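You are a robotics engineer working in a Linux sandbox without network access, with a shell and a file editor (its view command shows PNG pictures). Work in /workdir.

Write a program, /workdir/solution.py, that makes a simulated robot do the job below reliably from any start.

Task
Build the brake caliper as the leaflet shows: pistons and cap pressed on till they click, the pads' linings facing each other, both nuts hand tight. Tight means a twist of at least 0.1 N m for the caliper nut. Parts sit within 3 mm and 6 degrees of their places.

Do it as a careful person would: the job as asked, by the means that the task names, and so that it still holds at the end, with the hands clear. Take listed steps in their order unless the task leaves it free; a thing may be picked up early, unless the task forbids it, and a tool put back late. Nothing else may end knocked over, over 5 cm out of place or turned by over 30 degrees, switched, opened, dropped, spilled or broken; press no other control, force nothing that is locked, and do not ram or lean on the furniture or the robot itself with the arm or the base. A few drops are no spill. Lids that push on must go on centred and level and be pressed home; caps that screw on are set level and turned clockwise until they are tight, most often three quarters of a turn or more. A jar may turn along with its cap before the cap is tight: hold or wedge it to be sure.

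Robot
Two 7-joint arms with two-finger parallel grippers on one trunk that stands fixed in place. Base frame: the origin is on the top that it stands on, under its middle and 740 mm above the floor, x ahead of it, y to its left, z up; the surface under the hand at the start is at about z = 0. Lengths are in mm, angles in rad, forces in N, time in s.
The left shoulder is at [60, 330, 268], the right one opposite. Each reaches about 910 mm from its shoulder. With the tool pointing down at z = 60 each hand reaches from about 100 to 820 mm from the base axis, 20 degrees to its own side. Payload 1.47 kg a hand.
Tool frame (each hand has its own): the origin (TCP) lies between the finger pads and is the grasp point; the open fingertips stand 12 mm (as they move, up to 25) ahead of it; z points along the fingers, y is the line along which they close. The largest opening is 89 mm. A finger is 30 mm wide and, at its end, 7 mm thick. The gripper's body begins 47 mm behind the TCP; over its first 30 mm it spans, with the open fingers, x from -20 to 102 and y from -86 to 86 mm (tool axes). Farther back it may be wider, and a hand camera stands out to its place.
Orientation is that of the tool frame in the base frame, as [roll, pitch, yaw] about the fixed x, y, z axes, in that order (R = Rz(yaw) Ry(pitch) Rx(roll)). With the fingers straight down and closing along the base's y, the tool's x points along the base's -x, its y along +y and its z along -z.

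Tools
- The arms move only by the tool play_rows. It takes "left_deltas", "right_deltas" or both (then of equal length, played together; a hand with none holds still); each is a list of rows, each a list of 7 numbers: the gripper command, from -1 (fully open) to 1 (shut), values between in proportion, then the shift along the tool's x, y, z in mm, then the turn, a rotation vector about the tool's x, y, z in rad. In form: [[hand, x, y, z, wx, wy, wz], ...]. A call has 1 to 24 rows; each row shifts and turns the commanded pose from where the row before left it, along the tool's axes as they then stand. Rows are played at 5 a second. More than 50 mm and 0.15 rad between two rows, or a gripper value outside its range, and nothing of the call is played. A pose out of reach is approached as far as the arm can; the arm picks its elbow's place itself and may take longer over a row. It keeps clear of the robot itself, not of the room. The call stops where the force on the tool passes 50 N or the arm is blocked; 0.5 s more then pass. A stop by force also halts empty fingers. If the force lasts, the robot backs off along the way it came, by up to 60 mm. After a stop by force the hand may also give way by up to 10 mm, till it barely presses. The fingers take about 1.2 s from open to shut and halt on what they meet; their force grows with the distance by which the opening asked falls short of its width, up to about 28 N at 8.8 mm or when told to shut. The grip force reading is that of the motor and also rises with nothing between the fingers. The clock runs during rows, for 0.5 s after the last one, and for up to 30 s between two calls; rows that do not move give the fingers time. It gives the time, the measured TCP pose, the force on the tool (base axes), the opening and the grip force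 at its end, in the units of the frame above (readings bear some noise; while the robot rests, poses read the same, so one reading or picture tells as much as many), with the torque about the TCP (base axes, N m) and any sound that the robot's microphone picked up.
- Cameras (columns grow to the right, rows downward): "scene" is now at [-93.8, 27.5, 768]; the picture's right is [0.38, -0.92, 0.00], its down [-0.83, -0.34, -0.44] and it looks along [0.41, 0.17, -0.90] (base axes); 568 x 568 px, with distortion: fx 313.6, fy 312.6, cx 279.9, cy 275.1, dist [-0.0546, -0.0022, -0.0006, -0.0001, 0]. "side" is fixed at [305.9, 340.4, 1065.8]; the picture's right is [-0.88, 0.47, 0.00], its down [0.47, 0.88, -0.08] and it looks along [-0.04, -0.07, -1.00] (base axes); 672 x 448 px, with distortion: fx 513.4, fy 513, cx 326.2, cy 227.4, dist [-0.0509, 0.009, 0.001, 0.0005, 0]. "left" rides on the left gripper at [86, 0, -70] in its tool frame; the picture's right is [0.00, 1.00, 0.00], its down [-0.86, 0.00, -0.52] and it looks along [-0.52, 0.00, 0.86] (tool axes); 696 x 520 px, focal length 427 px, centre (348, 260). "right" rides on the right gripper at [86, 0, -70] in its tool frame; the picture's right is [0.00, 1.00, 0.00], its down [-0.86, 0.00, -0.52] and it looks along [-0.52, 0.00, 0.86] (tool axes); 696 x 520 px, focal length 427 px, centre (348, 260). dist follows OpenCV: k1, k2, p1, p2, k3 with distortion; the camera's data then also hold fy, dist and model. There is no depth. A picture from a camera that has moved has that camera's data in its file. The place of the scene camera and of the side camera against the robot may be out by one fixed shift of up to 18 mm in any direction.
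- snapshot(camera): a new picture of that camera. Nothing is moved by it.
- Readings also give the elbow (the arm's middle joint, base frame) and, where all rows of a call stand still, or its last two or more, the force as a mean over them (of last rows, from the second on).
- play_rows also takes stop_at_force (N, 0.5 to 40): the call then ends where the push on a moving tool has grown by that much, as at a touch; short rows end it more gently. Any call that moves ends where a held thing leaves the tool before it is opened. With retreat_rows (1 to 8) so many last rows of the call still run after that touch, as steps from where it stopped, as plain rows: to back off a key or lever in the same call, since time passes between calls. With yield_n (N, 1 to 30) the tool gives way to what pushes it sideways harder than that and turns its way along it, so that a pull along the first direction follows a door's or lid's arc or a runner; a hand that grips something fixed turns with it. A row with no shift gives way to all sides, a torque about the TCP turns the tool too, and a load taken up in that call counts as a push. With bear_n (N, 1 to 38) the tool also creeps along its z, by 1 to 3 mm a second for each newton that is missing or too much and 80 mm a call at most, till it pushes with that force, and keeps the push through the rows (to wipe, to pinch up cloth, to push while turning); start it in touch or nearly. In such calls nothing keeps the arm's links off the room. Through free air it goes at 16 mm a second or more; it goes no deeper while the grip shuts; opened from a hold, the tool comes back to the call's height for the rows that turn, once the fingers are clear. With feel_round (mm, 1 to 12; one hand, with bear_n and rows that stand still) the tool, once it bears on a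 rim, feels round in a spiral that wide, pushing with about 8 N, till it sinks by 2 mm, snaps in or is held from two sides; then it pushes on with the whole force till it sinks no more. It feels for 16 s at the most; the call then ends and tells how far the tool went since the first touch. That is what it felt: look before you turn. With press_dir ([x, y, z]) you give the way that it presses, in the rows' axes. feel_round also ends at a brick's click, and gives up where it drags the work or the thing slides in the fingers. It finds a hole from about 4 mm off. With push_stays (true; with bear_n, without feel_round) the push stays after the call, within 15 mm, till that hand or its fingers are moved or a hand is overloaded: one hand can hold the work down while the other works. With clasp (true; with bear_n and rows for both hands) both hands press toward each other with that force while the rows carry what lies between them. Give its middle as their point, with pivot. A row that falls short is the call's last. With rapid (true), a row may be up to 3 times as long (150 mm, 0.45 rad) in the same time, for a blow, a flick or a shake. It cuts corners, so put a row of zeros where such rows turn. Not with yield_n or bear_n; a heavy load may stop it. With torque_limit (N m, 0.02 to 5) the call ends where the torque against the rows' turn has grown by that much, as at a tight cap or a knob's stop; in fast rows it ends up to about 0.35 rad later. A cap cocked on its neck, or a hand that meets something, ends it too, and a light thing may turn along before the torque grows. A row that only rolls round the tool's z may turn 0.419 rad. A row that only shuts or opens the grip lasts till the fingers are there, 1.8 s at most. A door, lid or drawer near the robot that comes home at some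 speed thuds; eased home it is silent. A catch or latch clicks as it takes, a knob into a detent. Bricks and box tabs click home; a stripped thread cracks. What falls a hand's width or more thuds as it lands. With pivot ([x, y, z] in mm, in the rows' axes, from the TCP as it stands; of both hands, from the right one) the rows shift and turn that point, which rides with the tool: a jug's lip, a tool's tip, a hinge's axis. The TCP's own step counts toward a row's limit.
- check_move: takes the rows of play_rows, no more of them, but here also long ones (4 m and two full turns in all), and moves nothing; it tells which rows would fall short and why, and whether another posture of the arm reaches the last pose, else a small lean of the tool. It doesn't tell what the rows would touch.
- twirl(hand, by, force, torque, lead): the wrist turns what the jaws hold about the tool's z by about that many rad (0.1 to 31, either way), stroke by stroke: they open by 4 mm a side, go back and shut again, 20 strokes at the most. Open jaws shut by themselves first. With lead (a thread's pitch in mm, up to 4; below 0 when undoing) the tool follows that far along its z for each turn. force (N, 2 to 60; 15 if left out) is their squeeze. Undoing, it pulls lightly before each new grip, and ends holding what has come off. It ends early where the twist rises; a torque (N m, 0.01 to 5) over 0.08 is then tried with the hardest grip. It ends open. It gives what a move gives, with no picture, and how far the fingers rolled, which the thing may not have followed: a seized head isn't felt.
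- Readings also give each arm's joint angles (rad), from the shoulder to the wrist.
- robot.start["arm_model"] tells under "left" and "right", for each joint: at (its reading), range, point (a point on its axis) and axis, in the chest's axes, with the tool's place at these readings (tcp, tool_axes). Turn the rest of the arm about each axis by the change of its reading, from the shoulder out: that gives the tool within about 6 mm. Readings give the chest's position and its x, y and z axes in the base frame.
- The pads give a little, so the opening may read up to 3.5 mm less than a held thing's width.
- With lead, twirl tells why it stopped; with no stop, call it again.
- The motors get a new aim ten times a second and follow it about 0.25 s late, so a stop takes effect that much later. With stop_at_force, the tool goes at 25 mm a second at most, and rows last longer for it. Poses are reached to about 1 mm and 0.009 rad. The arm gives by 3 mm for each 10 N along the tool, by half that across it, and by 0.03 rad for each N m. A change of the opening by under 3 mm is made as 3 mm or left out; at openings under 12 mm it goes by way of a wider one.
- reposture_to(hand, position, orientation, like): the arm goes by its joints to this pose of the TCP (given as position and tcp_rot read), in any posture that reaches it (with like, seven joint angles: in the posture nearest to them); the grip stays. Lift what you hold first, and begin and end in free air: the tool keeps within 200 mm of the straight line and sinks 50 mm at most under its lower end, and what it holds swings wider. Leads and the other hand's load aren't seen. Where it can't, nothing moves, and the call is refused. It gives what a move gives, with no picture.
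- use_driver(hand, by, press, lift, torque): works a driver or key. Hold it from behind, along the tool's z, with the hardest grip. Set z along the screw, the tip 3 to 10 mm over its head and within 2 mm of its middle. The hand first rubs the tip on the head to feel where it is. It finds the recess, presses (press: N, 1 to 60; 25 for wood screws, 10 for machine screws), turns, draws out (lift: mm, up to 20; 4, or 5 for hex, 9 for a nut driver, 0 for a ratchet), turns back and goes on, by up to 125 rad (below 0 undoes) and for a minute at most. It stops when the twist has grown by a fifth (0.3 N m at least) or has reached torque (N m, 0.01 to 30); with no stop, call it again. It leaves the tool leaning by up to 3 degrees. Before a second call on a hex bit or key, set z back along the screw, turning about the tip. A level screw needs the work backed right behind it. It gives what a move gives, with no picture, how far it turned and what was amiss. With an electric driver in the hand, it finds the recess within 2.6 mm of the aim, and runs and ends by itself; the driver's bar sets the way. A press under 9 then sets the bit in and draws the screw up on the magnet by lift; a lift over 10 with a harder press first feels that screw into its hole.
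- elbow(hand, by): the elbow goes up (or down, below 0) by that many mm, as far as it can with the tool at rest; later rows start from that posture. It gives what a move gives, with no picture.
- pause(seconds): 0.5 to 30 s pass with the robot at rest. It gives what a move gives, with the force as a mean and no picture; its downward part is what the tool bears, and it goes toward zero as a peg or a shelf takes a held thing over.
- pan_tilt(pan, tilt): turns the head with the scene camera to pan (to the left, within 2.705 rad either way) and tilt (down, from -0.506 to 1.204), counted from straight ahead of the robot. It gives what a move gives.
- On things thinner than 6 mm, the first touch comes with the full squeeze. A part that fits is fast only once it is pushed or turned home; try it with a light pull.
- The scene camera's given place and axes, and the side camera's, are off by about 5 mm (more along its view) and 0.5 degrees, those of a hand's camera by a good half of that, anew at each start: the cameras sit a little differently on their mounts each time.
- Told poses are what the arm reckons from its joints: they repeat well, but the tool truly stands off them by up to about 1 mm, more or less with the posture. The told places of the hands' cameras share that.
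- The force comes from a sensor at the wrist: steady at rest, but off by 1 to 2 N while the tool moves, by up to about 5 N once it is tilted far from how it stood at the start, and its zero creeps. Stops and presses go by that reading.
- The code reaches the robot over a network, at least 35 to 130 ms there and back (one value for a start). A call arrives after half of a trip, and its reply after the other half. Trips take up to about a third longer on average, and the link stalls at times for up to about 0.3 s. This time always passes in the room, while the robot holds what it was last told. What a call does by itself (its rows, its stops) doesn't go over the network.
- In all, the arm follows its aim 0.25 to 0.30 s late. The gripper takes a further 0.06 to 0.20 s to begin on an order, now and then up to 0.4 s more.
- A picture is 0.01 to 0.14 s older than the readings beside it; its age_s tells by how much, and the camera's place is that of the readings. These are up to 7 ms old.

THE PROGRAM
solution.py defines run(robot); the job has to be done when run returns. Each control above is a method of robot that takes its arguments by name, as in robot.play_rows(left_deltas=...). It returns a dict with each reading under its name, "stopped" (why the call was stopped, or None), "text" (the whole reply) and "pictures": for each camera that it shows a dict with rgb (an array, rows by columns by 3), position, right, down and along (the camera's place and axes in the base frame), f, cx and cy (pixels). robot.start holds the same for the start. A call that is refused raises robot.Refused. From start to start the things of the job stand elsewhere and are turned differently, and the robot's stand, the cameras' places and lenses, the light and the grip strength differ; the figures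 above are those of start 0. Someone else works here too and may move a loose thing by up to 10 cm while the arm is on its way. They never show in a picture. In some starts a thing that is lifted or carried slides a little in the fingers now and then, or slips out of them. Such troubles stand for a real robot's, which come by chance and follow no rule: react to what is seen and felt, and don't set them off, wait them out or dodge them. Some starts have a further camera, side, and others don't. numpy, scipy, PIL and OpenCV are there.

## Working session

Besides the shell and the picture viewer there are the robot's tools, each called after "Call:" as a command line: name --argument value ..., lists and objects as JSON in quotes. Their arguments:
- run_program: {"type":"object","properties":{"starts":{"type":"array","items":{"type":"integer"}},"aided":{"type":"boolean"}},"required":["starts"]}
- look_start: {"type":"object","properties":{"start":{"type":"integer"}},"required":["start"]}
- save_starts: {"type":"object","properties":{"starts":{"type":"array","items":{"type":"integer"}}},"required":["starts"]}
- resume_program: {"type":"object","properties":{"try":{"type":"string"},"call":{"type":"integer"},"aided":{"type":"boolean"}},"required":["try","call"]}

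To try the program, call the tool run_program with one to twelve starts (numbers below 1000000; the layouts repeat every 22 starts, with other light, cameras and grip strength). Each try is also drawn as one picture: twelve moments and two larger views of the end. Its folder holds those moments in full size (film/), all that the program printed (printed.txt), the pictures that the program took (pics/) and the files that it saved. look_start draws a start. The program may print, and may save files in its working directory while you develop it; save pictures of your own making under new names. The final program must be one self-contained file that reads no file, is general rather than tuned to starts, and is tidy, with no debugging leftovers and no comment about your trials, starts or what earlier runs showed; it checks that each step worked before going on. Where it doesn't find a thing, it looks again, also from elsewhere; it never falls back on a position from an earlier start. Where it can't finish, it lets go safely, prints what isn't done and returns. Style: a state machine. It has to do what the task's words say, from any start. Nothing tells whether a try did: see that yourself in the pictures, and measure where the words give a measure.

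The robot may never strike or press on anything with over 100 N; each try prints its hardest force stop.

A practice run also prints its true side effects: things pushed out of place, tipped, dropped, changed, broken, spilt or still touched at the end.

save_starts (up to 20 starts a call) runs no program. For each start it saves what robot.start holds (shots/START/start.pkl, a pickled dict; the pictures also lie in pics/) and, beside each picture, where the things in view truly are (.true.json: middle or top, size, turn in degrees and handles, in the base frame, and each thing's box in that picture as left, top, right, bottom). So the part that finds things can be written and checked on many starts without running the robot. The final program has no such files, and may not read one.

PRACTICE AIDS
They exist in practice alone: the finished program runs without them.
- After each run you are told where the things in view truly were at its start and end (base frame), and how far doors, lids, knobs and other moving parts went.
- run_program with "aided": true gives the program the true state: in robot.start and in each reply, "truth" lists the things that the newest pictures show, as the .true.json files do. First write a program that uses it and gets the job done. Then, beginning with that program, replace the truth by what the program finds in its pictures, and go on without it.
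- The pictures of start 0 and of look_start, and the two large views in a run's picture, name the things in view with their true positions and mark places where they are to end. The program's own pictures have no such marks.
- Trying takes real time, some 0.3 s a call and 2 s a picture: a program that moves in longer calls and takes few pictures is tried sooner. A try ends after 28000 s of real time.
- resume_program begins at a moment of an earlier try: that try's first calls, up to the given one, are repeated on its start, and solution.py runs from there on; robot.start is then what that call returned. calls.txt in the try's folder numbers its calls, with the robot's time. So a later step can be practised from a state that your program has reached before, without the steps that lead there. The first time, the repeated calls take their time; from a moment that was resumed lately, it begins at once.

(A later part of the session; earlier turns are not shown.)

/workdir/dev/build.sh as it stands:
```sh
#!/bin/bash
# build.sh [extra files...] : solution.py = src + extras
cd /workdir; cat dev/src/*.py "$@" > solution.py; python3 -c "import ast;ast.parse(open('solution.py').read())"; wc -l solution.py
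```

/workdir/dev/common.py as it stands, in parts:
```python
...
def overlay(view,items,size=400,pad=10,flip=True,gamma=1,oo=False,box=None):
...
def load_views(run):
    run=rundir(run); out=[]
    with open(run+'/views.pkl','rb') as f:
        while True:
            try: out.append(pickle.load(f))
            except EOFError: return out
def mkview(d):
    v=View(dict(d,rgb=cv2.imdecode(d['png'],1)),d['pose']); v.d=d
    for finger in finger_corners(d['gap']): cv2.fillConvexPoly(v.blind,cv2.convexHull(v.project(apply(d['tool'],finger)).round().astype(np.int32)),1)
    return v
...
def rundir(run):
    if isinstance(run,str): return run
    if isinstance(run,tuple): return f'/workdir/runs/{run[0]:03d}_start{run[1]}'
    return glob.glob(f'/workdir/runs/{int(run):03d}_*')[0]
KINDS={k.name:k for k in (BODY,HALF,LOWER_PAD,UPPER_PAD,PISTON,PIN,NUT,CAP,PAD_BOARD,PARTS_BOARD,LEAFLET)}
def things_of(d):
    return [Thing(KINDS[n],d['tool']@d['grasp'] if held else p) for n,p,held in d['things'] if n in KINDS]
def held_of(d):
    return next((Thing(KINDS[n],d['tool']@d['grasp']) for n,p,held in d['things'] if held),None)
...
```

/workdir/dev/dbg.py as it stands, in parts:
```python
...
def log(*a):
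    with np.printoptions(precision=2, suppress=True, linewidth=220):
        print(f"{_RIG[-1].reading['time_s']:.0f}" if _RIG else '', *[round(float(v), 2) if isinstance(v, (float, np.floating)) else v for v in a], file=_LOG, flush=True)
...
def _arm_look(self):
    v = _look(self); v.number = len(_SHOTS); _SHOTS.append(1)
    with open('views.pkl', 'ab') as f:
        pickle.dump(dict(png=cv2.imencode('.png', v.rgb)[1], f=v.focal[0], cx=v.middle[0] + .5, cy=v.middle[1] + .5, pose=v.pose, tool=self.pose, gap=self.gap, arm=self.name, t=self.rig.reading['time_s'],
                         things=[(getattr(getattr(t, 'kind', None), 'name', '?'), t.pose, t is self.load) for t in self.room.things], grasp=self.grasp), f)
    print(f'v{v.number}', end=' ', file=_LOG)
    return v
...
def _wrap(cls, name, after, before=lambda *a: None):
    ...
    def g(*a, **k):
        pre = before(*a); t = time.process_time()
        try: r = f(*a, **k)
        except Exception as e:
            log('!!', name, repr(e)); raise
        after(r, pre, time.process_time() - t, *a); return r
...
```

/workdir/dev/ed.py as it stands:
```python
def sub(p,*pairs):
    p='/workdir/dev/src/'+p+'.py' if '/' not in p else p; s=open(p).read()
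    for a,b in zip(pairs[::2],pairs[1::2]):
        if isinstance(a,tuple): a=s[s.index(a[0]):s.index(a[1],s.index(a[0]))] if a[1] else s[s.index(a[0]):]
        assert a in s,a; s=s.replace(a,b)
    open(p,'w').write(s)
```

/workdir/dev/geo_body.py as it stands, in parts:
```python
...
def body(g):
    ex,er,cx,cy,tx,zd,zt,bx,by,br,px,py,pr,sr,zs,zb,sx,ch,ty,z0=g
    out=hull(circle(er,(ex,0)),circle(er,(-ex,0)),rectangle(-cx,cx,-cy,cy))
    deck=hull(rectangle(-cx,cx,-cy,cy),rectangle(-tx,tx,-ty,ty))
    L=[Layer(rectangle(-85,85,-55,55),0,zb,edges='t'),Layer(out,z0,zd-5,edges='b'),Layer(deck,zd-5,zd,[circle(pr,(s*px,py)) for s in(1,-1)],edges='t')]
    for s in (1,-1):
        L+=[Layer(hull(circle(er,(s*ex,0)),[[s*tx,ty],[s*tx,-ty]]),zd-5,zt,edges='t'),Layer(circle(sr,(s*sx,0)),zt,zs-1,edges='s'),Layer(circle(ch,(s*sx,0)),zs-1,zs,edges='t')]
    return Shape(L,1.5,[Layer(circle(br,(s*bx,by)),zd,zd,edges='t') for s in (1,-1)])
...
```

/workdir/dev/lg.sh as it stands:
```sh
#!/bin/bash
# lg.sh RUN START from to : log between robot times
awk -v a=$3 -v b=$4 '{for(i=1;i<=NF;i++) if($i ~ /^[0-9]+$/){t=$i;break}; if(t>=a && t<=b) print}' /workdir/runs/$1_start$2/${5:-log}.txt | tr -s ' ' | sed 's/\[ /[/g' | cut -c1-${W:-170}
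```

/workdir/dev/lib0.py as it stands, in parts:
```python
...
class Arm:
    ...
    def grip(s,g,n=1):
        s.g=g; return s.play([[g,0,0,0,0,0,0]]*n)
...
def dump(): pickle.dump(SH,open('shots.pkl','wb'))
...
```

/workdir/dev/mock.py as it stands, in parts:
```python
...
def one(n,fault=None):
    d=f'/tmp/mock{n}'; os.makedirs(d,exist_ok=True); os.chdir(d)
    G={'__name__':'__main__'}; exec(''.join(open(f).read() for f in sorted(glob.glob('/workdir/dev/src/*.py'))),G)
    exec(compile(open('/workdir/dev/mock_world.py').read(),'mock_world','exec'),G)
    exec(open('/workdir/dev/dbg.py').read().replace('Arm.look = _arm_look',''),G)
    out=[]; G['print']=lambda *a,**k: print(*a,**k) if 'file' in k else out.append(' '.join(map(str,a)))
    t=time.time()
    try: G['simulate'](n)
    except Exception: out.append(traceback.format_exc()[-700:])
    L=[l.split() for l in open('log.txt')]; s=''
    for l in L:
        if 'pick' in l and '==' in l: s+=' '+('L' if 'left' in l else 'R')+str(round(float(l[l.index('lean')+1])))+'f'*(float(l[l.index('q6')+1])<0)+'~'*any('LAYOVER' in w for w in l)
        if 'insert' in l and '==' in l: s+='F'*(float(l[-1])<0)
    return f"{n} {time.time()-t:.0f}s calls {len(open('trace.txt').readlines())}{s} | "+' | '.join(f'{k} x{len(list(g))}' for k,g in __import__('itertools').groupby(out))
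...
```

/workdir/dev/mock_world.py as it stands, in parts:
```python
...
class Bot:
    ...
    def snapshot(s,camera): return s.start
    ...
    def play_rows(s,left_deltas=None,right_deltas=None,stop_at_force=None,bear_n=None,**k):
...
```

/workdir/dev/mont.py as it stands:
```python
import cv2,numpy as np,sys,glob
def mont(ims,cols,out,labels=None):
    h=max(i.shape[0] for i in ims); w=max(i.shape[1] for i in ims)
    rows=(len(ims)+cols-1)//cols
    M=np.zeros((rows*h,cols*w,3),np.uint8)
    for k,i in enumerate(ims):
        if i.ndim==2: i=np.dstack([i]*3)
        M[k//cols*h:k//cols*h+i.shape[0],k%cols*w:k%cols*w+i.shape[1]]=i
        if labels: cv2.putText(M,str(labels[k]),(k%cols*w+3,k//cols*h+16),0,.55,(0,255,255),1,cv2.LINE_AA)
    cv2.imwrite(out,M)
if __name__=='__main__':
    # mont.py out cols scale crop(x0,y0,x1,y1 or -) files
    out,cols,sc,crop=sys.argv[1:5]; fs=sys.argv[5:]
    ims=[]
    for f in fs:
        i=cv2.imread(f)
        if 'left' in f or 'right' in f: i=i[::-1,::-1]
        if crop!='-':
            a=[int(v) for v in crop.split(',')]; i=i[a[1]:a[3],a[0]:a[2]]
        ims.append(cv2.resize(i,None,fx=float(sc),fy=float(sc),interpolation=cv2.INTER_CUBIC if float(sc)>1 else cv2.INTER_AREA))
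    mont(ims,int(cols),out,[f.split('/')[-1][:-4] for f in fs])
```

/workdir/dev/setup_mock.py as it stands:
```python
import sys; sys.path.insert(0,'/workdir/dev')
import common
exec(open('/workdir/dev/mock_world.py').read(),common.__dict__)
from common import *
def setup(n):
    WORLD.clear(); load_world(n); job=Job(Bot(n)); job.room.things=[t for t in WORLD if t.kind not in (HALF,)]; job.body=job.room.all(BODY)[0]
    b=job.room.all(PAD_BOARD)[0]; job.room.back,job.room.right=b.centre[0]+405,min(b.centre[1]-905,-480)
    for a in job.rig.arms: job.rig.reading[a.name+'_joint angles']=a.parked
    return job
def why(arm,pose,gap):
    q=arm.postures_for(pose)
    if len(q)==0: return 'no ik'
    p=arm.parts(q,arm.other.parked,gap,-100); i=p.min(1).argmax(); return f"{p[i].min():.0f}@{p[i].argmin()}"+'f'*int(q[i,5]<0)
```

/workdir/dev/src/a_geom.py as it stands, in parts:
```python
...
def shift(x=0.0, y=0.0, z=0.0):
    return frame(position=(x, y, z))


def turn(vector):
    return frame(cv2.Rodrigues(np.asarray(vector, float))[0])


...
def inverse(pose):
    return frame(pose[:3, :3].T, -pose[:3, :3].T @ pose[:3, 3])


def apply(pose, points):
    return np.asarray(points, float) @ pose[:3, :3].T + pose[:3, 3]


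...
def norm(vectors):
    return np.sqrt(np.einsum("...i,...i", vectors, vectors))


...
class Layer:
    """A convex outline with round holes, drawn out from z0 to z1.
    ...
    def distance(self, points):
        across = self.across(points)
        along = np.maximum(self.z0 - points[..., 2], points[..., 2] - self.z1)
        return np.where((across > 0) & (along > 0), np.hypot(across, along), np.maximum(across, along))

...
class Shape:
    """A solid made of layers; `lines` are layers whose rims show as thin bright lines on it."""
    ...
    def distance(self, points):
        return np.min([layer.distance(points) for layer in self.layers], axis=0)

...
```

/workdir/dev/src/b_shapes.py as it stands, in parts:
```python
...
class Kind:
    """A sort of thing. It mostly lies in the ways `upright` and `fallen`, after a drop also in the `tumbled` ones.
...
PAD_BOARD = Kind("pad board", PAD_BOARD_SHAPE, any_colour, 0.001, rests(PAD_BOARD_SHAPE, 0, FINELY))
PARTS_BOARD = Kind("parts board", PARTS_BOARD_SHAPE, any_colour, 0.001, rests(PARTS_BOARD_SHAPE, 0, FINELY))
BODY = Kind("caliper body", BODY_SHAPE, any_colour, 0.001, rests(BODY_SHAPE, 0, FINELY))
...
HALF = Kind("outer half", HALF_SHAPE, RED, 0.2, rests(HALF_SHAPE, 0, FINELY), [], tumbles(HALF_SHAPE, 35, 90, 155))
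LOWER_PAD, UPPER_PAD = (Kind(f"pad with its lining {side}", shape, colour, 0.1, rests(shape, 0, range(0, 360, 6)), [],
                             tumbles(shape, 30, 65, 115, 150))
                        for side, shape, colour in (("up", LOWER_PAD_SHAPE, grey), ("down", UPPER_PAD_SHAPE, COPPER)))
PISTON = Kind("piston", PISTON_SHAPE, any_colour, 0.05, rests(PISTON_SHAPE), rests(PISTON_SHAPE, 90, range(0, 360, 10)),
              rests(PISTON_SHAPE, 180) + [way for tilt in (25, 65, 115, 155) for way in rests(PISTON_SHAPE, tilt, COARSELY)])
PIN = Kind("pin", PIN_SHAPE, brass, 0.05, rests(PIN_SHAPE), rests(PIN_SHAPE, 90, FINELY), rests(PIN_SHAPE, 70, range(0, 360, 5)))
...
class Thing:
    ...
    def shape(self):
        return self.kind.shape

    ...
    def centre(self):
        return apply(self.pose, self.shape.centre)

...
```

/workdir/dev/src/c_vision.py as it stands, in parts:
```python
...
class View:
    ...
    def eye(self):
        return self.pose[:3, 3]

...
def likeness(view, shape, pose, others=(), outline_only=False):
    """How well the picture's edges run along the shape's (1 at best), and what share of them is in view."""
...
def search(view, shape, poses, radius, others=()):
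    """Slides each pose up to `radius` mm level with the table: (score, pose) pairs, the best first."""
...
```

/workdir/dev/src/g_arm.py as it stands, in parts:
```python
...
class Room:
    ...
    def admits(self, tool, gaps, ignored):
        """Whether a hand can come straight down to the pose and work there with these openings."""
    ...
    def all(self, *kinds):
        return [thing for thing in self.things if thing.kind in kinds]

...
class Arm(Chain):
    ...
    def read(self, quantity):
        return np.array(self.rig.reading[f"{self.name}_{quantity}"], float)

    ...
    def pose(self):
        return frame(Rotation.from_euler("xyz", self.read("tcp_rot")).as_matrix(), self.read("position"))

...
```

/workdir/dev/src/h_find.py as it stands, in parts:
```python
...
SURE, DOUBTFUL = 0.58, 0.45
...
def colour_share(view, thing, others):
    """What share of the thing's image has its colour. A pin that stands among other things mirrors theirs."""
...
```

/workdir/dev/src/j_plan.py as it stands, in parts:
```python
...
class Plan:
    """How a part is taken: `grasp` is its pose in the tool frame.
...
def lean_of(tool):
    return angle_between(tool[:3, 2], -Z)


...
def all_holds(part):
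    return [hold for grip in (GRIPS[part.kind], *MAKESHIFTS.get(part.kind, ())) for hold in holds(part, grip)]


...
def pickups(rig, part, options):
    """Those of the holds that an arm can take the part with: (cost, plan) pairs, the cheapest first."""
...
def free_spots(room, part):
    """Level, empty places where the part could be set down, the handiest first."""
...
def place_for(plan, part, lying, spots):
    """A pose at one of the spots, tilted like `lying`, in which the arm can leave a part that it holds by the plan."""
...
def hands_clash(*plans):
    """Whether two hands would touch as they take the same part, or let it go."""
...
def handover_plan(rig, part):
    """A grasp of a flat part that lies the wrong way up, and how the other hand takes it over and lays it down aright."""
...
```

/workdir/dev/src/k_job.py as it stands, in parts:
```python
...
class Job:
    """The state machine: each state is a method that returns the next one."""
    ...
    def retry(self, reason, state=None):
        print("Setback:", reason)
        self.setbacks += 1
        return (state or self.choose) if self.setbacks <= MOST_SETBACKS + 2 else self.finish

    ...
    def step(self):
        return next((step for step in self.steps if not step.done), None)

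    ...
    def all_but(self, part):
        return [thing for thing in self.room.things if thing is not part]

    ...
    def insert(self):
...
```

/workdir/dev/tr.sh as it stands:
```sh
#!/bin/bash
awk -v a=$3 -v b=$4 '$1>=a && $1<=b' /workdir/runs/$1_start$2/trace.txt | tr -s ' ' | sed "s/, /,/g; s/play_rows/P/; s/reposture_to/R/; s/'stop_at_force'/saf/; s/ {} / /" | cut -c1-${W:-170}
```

```bash
cd /workdir/dev; python3 - <<'E'
from ed import sub
sub('/workdir/dev/dbg.py',"open('views.pkl', 'ab')","open(f'views{v.number // 50:02d}.pkl', 'ab')")
sub('/workdir/dev/common.py',('''    with open(run+'/views.pkl','rb') as f:''','def mkview'),'''    for name in sorted(glob.glob(run+'/views*.pkl')):
      with open(name,'rb') as f:
        while True:
            try: out.append(pickle.load(f))
            except EOFError: break
    return out
''')
E
cat > build_resume.py <<'E'
"""build_resume.py start ndone bodyx bodyy yaw hx hy hz [max_states] [setbacks]"""
import sys,pickle,subprocess
a=[float(x) for x in sys.argv[1:]]; a+=[99,1][len(a)-8:]
m=pickle.load(open(f'/workdir/shots/{int(a[0])%22}/start.pkl','rb'))['arm_model']
open('/tmp/resume_hook.py','w').write(f'''

def run(robot):
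    _, n, bx, by, yaw, hx, hy, hz, most, setbacks = {a}
    for h in ('left', 'right'):
        r = robot.play_rows(**{{h + '_deltas': [[-1, 0, 0, 0, 0, 0, 0]]}})
    r = dict(robot.pause(seconds=1)); r['pictures'] = {{h: robot.snapshot(camera=h)['pictures'][h] for h in ('left', 'right')}}
    r['arm_model'] = {m!r}
    robot.start.update(r)
    job = Job(robot); job.setbacks = int(setbacks)
    job.body = Thing(BODY, shift(bx, by) @ turn(Z * np.radians(yaw)), SURE)
    for s in job.steps[:int(n)]: s.part = Thing(s.kind, job.body.pose @ s.seat, 1); s.done = True
    job.room.things = [job.body, *job.fitted]
    job.step.handled = Thing(job.step.kind, shift(hx, hy, hz)); first = job.step
    state = job.recover
    while state and most > 0 and not first.done:
        most -= 1
        try: state = state()
        except job.mishaps as mishap: state = job.retry(mishap, job.recover)
    print('step done:', first.done)
''')
subprocess.run(['/workdir/dev/build.sh','/workdir/dev/dbg.py','/tmp/resume_hook.py'])
E
for s in "360 2496" "360 299" "360 162" "361 0" "363 0"; do set -- $s; grep -n "DROP\|slipped" /workdir/runs/033_start$1/log.txt | cut -c1-100| tr '\n' ';'; echo; done 2>/dev/null | uniq; head -3 /workdir/runs/033_start360/calls.txt; awk '{print}' /workdir/runs/033_start360/calls.txt | grep -E " (249[6-9]|250[0-2]|29[89]|30[0-2])\.[0-9]" 
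```

```text
37:299 !! insert Setback('the piston slipped out of the fingers');379:2293 DROP pad with its lining down 0 4 [262.1 180.4  95.7];433:2496 DROP outer half 3 4 [248.8 -42.5 170.7];
14:159 DROP piston 0 3 [223.1 361.4  95. ];165:799 DROP pad with its lining down 0 4 [313.6 230.8  94.2];219:1000 DROP outer half 3 4 [234.5 -58.8 168. ];
14:131 DROP piston 0 3 [169.6 447.7  98.9];171:841 DROP pad with its lining down 0 3 [264.1 378.9  95.6];206:976 !! insert Setback('the pad with its lining down slipped out of the fingers');425:1811 DROP outer half 3 4 [238.4 158.1 197.2];484:2044 !! set_down Setback('the outer half slipped out of the fingers');
1 3.2 s reposture_to
2 4.8 s reposture_to
3 7.1 s reposture_to
142 298.6 s reposture_to
143 299.6 s play_rows
144 301.0 s play_rows
1372 2496.2 s play_rows
1373 2497.6 s play_rows
1374 2499.6 s play_rows
1375 2501.7 s reposture_to
1376 2502.9 s reposture_to
```

```bash
cd /workdir/dev; cat > /tmp/t22.py <<'E'
import sys; sys.path.insert(0,'/workdir/dev')
from setup_mock import *
import time
def case(n,c,yaw,tilt,kind=HALF,nd=6):
    job=setup(n); job.room.things=[t for t in job.room.things if t.kind not in (PISTON,PIN,LOWER_PAD,UPPER_PAD)]
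    for s in job.steps[:nd]: s.part=Thing(s.kind,job.body.pose@s.seat,1); s.done=True; job.room.things.append(s.part)
    p=Thing(kind,shift(*c)@turn(Z*np.radians(yaw))@turn(X*np.radians(tilt))@shift(*-kind.shape.centre),.9); job.room.things.append(p); job.part=p
    return job,p
if __name__=='__main__':
  for a in [(8,(226.47,-85.93,17.87),160,151.3),(8,(226.47,-85.93,17.87),160,-151.3),(9,(235.6,-47.3,17.05),169,171.6),(9,(235.6,-47.3,17.05),169,-171.6)]:
    job,p=case(*a); print(a,'foot',apply(p.pose,p.shape.corners)[:,2].min().round(1),[ (t.kind.name[-6:],t.distance(apply(p.pose,p.shape.points)).min().round(1)) for t in job.room.all(BODY,PARTS_BOARD)])
    H=all_holds(p); ok=[h for h in H for sh in (0,.7) if job.room.admits(shift(z=sh*h[2].inset)@h[1],(h[2].width,h[2].width+8),[p])]
    print(len(H),len(ok),len(pickups(job.rig,p,H)))
E
python3 /tmp/t22.py
```

```text
(8, (226.47, -85.93, 17.87), 160, 151.3) foot 0.9 [('r body', np.float64(29.4)), (' board', np.float64(1.9))]
144 16 20
(8, (226.47, -85.93, 17.87), 160, -151.3) foot 0.9 [('r body', np.float64(20.5)), (' board', np.float64(9.5))]
144 4 4
(9, (235.6, -47.3, 17.05), 169, 171.6) foot -1.1 [('r body', np.float64(-4.0)), (' board', np.float64(0.0))]
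144 0 0
(9, (235.6, -47.3, 17.05), 169, -171.6) foot -1.1 [('r body', np.float64(-4.3)), (' board', np.float64(5.3))]
144 0 0
```

```bash
cd /workdir/dev; cat > /tmp/t23.py <<'E'
exec(open('/tmp/t22.py').read().split("if __name__")[0])
for a in [(8,(226.47,-85.93,17.87),160,151.3),(8,(226.47,-85.93,17.87),160,-151.3)]:
    job,p=case(*a); spots=free_spots(job.room,p); print('spots',[s.tolist() for s in spots])
    up=Thing(HALF,np.eye(4)); square=[(tool, grip) for penalty, tool, grip in all_holds(up) if penalty == 0 and lean_of(tool) < 0.01]
    print('square',len(square))
    for c,pl in pickups(job.rig,p,all_holds(p))[:8]:
        free=sum(not hands_clash(pl,Plan(None,None,g,inverse(t),g.width+16)) for t,g in square)
        print(round(c,1),pl.arm.name,pl.grip.point,inverse(pl.grasp)[:3,3].round(),'lean',round(np.degrees(lean_of(p.pose@inverse(pl.grasp)))),'free',free, place_for(pl,p,p.pose,spots) is not None)
    t=time.time(); print(handover_plan(job.rig,p) is not None,time.time()-t)
for n in range(22):
    job,p=case(n,(0,0,500),0,0); print(n,len(free_spots(job.room,p)),end='; ')
E
python3 /tmp/t23.py
```

```text
spots [[280.0, -420.0, 0.0], [340.0, -420.0, 0.0], [220.0, -420.0, 0.0], [380.0, -460.0, 0.0], [180.0, -460.0, 0.0], [320.0, 440.0, 0.0], [380.0, 440.0, 0.0], [260.0, 460.0, 0.0], [200.0, 460.0, 0.0]]
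square 6
6.2 left (-23, 0, 11) [-23.   1. -12.] lean 29 free 2 True
6.3 left (-23, 0, 11) [-23.   1. -12.] lean 29 free 2 True
8.5 left (-23, 0, 11) [-25.   3. -15.] lean 30 free 2 True
8.6 left (0, 0, 12) [ -2.   3. -14.] lean 30 free 0 True
8.6 left (-23, 0, 11) [-25.   3. -15.] lean 30 free 2 True
8.7 left (0, 0, 12) [ -2.   3. -14.] lean 30 free 0 True
9.0 right (-23, 0, 11) [-23.   1. -12.] lean 29 free 2 True
9.0 right (-23, 0, 11) [-23.   1. -12.] lean 29 free 2 True
True 3.5408387184143066
spots [[280.0, -420.0, 0.0], [340.0, -420.0, 0.0], [220.0, -420.0, 0.0], [380.0, -460.0, 0.0], [180.0, -460.0, 0.0], [320.0, 440.0, 0.0], [380.0, 440.0, 0.0], [260.0, 460.0, 0.0], [200.0, 460.0, 0.0]]
square 6
12.2 right (-23, 0, 11) [-30.  -3.  -6.] lean 41 free 2 False
12.3 right (-23, 0, 11) [-30.  -3.  -6.] lean 41 free 2 False
13.2 left (-23, 0, 11) [-30.  -3.  -6.] lean 41 free 2 False
13.3 left (-23, 0, 11) [-30.  -3.  -6.] lean 41 free 2 False
True 2.9201607704162598
0 12; 1 12; 2 12; 3 7; 4 12; 5 12; 6 12; 7 10; 8 9; 9 9; 10 12; 11 12; 12 12; 13 9; 14 12; 15 12; 16 12; 17 12; 18 10; 19 7; 20 7; 21 12; 
```

```bash
cd /workdir/dev; cat >> dbg.py <<'E'
    def _dump(j):
        with open('picks.pkl', 'ab') as f:
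            pickle.dump(dict(t=j.rig.reading['time_s'], things=[(t.kind.name, t.pose, t.score, t is j.part, t in j.fitted, [(l.outline, l.z0, l.z1) for l in t.shape.layers] if t.kind.name == 'cloth' else None) for t in j.room.things],
                             walls=(j.room.back, j.room.right), done=sum(s.done for s in j.steps), q=[a.posture for a in j.rig.arms], refused=[a.refused for a in j.rig.arms]), f)
    _wrap(Job, 'pick', lambda *a: None, _dump)
E
cat >> common.py <<'E'
def picks_of(run):
    out=[]
    with open(rundir(run)+'/picks.pkl','rb') as f:
        while True:
            try: out.append(pickle.load(f))
            except EOFError: return out
def job_at(d):
    job=Job(type('R',(FakeRobot,),{'Refused':KeyError})(0)); job.room.things=[]; job.room.back,job.room.right=d['walls']; steps=iter(job.steps)
    for a,q in zip(job.rig.arms,d['q']): job.rig.reading[a.name+'_joint angles']=q
    for n,p,s,part,fitted,lay in d['things']:
        t=Thing(KINDS[n] if lay is None else Kind('cloth',Shape([Layer(*l) for l in lay],20),None,0,[]),p,s); job.room.things.append(t)
        if part: job.part=t
        if fitted: st=next(steps); st.part=t; st.done=True
    job.body=job.room.all(BODY)[0]; return job
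E
python3 build_resume.py 360 6 260 28 -4 248 -42 150 14
```

```text
2110 solution.py
```

Call:
resume_program --try "033_start360" --call 1374 --aided true

```text
start 360: the program ran to its end; ended at 2793 s after 113 calls; force stops 0; side effects: none; picture: runs/034_start360/film.png
truly, at the start (base frame, mm): caliper body middle [260.0, 29.0, 60.0], turned -4.0 degrees; pad pin middle [175.0, 190.0, 32.0], turned -90.0 degrees; brake pad middle [271.0, 290.0, 23.0], turned -90.0 degrees; pad pin middle [175.0, 150.0, 32.0], turned -90.0 degrees; brake pad middle [271.0, 180.0, 23.0], turned 90.0 degrees; outer caliper half middle [215.0, -250.0, 31.0], turned 97.0 degrees; brake piston middle [175.0, 310.0, 20.0], turned -90.0 degrees; caliper nut middle [192.0, -131.0, 15.0], turned -172.0 degrees; brake piston middle [175.0, 247.0, 20.0], turned -90.0 degrees; caliper nut middle [138.0, -220.0, 10.0], turned 178.0 degrees; bleed nipple cap middle [130.0, -185.0, 7.0], turned 177.0 degrees; brake caliper leaflet middle [484.0, 144.0, 133.0], turned -90.0 degrees; brake pad board middle [225.0, 235.0, 12.0], turned -90.0 degrees; orange t-shirt middle [467.0, -247.0, 44.0], its own corners (two of the hem, then the upper outer ends) [[373.0, -256.0, 4.0], [477.0, -228.0, 2.0], [386.0, -376.0, 12.0], [398.0, -188.0, 1.0]], the middle of its top edge [577.0, -280.0, 5.0], 12% lying open; caliper parts board middle [235.0, -217.0, 9.0], turned -89.0 degrees
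truly, at the end (base frame, mm): caliper body middle [260.0, 28.0, 60.0], turned -4.0 degrees; pad pin middle [235.0, 51.0, 61.0], turned -94.0 degrees; brake pad middle [260.0, 30.0, 65.0], turned -4.0 degrees; pad pin middle [287.0, 47.0, 61.0], turned -81.0 degrees; brake pad middle [260.0, 30.0, 74.0], turned 176.0 degrees; outer caliper half middle [226.0, -85.0, 17.0], turned 160.0 degrees; brake piston middle [278.0, 21.0, 49.0], turned -92.0 degrees; caliper nut middle [192.0, -132.0, 15.0], turned -172.0 degrees; brake piston middle [241.0, 23.0, 49.0], turned -137.0 degrees; caliper nut middle [137.0, -220.0, 10.0], turned 175.0 degrees; bleed nipple cap middle [130.0, -185.0, 7.0], turned 177.0 degrees; caliper parts board middle [235.0, -218.0, 9.0], turned -89.0 degrees; orange t-shirt middle [467.0, -247.0, 44.0], its own corners (two of the hem, then the upper outer ends) [[373.0, -256.0, 4.0], [477.0, -228.0, 2.0], [386.0, -376.0, 12.0], [398.0, -188.0, 1.0]], the middle of its top edge [577.0, -280.0, 5.0], 12% lying open; brake pad board middle [225.0, 235.0, 12.0], turned -90.0 degrees; brake caliper leaflet middle [484.0, 144.0, 133.0], turned -90.0 degrees
Setback: no way to take the outer half
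Setback: no way to take the outer half
step done: False
```

```bash
cd /workdir/dev; ls /workdir/runs/034_start360; cat > /tmp/t24.py <<'E'
import sys; sys.path.insert(0,'/workdir/dev')
from common import *
d=picks_of((34,360))[0]; job=job_at(d); p=job.part
print(d['walls']); print([(t.kind.name[-6:],t.centre.round().tolist(),round(t.score,2)) for t in job.room.things]); print(p.pose)
spots=free_spots(job.room,p); print('spots',[s.tolist() for s in spots])
H=all_holds(p); print(len(pickups(job.rig,p,H)))
for t in job.all_but(p):
    keep=job.room.things; job.room.things=[x for x in keep if x is not t]; print(t.kind.name[-6:],len(pickups(job.rig,p,H)),end='; '); job.room.things=keep
V=load_views((34,360)); n=[i for i,v in enumerate(V) if v['t']<=d['t']][-2:]
mont([overlay(mkview(V[i]),[(p.shape,p.pose)],500,60) for i in n],2,'/workdir/v/a.png')
E
python3 /tmp/t24.py
```

```text
calls.txt
film
film.png
log.txt
picks.pkl
pics
printed.txt
solution.py
trace.txt
views00.pkl
(np.float64(631.178305601271), np.float64(-668.6718892498959))
[('eaflet', [486.0, 146.0, 131.0], 0.0), ('cloth', [493.0, -266.0, 55.0], 0.0), ('r body', [260.0, 28.0, 61.0], 0.58), ('piston', [278.0, 21.0, 50.0], 1), ('piston', [241.0, 23.0, 50.0], 1), ('pin', [288.0, 47.0, 61.0], 1), ('pin', [236.0, 50.0, 61.0], 1), ('ing up', [260.0, 30.0, 65.0], 1), ('g down', [260.0, 30.0, 74.0], 1), (' board', [226.0, 236.0, 11.0], 0.92), (' board', [234.0, -218.0, 9.0], 0.89), ('cap', [130.0, -185.0, 6.0], 0.94), ('nut', [192.0, -131.0, 15.0], 0.8), ('nut', [137.0, -220.0, 10.0], 0.75), ('r half', [226.0, -86.0, 18.0], 0.91)]
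[[  0.94  -0.3   -0.17 229.2 ]
 [ -0.34  -0.83  -0.45 -77.71]
 [ -0.01   0.48  -0.88  33.58]
 [  0.     0.     0.     1.  ]]
spots [[280.0, -420.0, 0.0], [220.0, -420.0, 0.0], [340.0, -440.0, 0.0], [180.0, -460.0, 0.0], [340.0, 440.0, 0.0], [280.0, 460.0, 0.0], [220.0, 460.0, 0.0], [380.0, 480.0, 0.0]]
0
eaflet 4; cloth 0; r body 8; piston 0; piston 0; pin 0; pin 0; ing up 0; g down 0;  board 0;  board 0; cap 0; nut 0; nut 0; 
```

View /workdir/v/a.png

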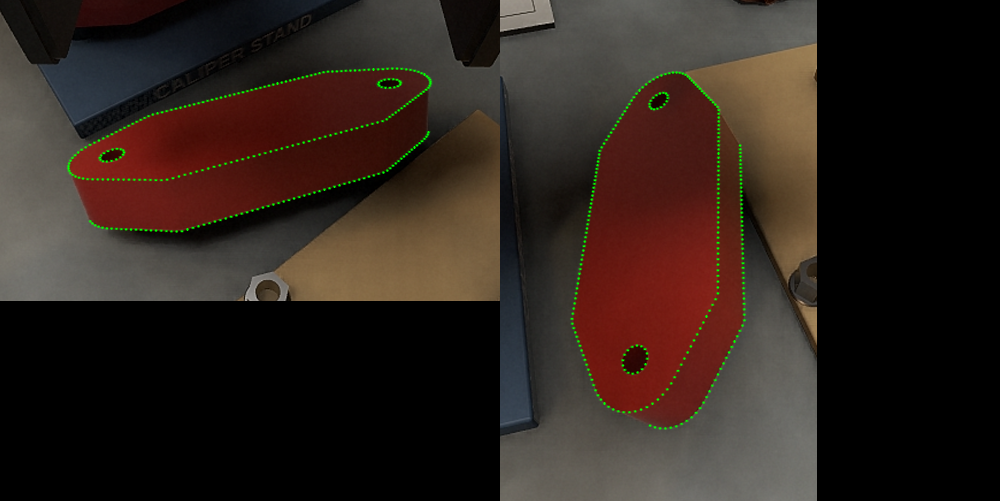

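```bash
cd /workdir/dev; python3 build_resume.py 360 0 260 28 -4 230 150 120 7 2
```

```text
2110 solution.py
```

Call:
resume_program --try "033_start360" --call 144 --aided true

```text
start 360: the program ran to its end; ended at 478 s after 71 calls; force stops 0; side effects: bc piston is still touched; picture: runs/035_start360/film.png
truly, at the start (base frame, mm): caliper body middle [260.0, 29.0, 60.0], turned -4.0 degrees; pad pin middle [175.0, 190.0, 32.0], turned -90.0 degrees; brake pad middle [271.0, 290.0, 23.0], turned -90.0 degrees; pad pin middle [175.0, 150.0, 32.0], turned -90.0 degrees; brake pad middle [271.0, 180.0, 23.0], turned 90.0 degrees; outer caliper half middle [215.0, -250.0, 31.0], turned 97.0 degrees; brake piston middle [175.0, 310.0, 20.0], turned -90.0 degrees; caliper nut middle [192.0, -131.0, 15.0], turned -172.0 degrees; brake piston middle [175.0, 247.0, 20.0], turned -90.0 degrees; caliper nut middle [138.0, -220.0, 10.0], turned 178.0 degrees; bleed nipple cap middle [130.0, -185.0, 7.0], turned 177.0 degrees; brake caliper leaflet middle [484.0, 144.0, 133.0], turned -90.0 degrees; brake pad board middle [225.0, 235.0, 12.0], turned -90.0 degrees; orange t-shirt middle [467.0, -247.0, 44.0], its own corners (two of the hem, then the upper outer ends) [[373.0, -256.0, 4.0], [477.0, -228.0, 2.0], [386.0, -376.0, 12.0], [398.0, -188.0, 1.0]], the middle of its top edge [577.0, -280.0, 5.0], 12% lying open; caliper parts board middle [235.0, -217.0, 9.0], turned -89.0 degrees
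truly, at the end (base frame, mm): caliper body middle [260.0, 29.0, 60.0], turned -4.0 degrees; pad pin middle [175.0, 190.0, 32.0], turned -90.0 degrees; brake pad middle [271.0, 290.0, 23.0], turned -90.0 degrees; pad pin middle [175.0, 150.0, 32.0], turned -90.0 degrees; brake pad middle [271.0, 180.0, 23.0], turned 90.0 degrees; outer caliper half middle [215.0, -250.0, 31.0], turned 97.0 degrees; brake piston middle [176.0, 310.0, 70.0], turned -91.0 degrees; caliper nut middle [192.0, -131.0, 15.0], turned -172.0 degrees; brake piston middle [253.0, 74.0, 25.0], turned -47.0 degrees; caliper nut middle [138.0, -220.0, 10.0], turned 178.0 degrees; bleed nipple cap middle [130.0, -185.0, 7.0], turned 177.0 degrees; brake pad board middle [225.0, 235.0, 12.0], turned -90.0 degrees; brake caliper leaflet middle [484.0, 144.0, 133.0], turned -90.0 degrees; orange t-shirt middle [467.0, -247.0, 44.0], its own corners (two of the hem, then the upper outer ends) [[373.0, -256.0, 4.0], [477.0, -228.0, 2.0], [386.0, -376.0, 12.0], [398.0, -188.0, 1.0]], the middle of its top edge [577.0, -280.0, 5.0], 12% lying open; caliper parts board middle [235.0, -217.0, 9.0], turned -89.0 degrees
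step done: False
```

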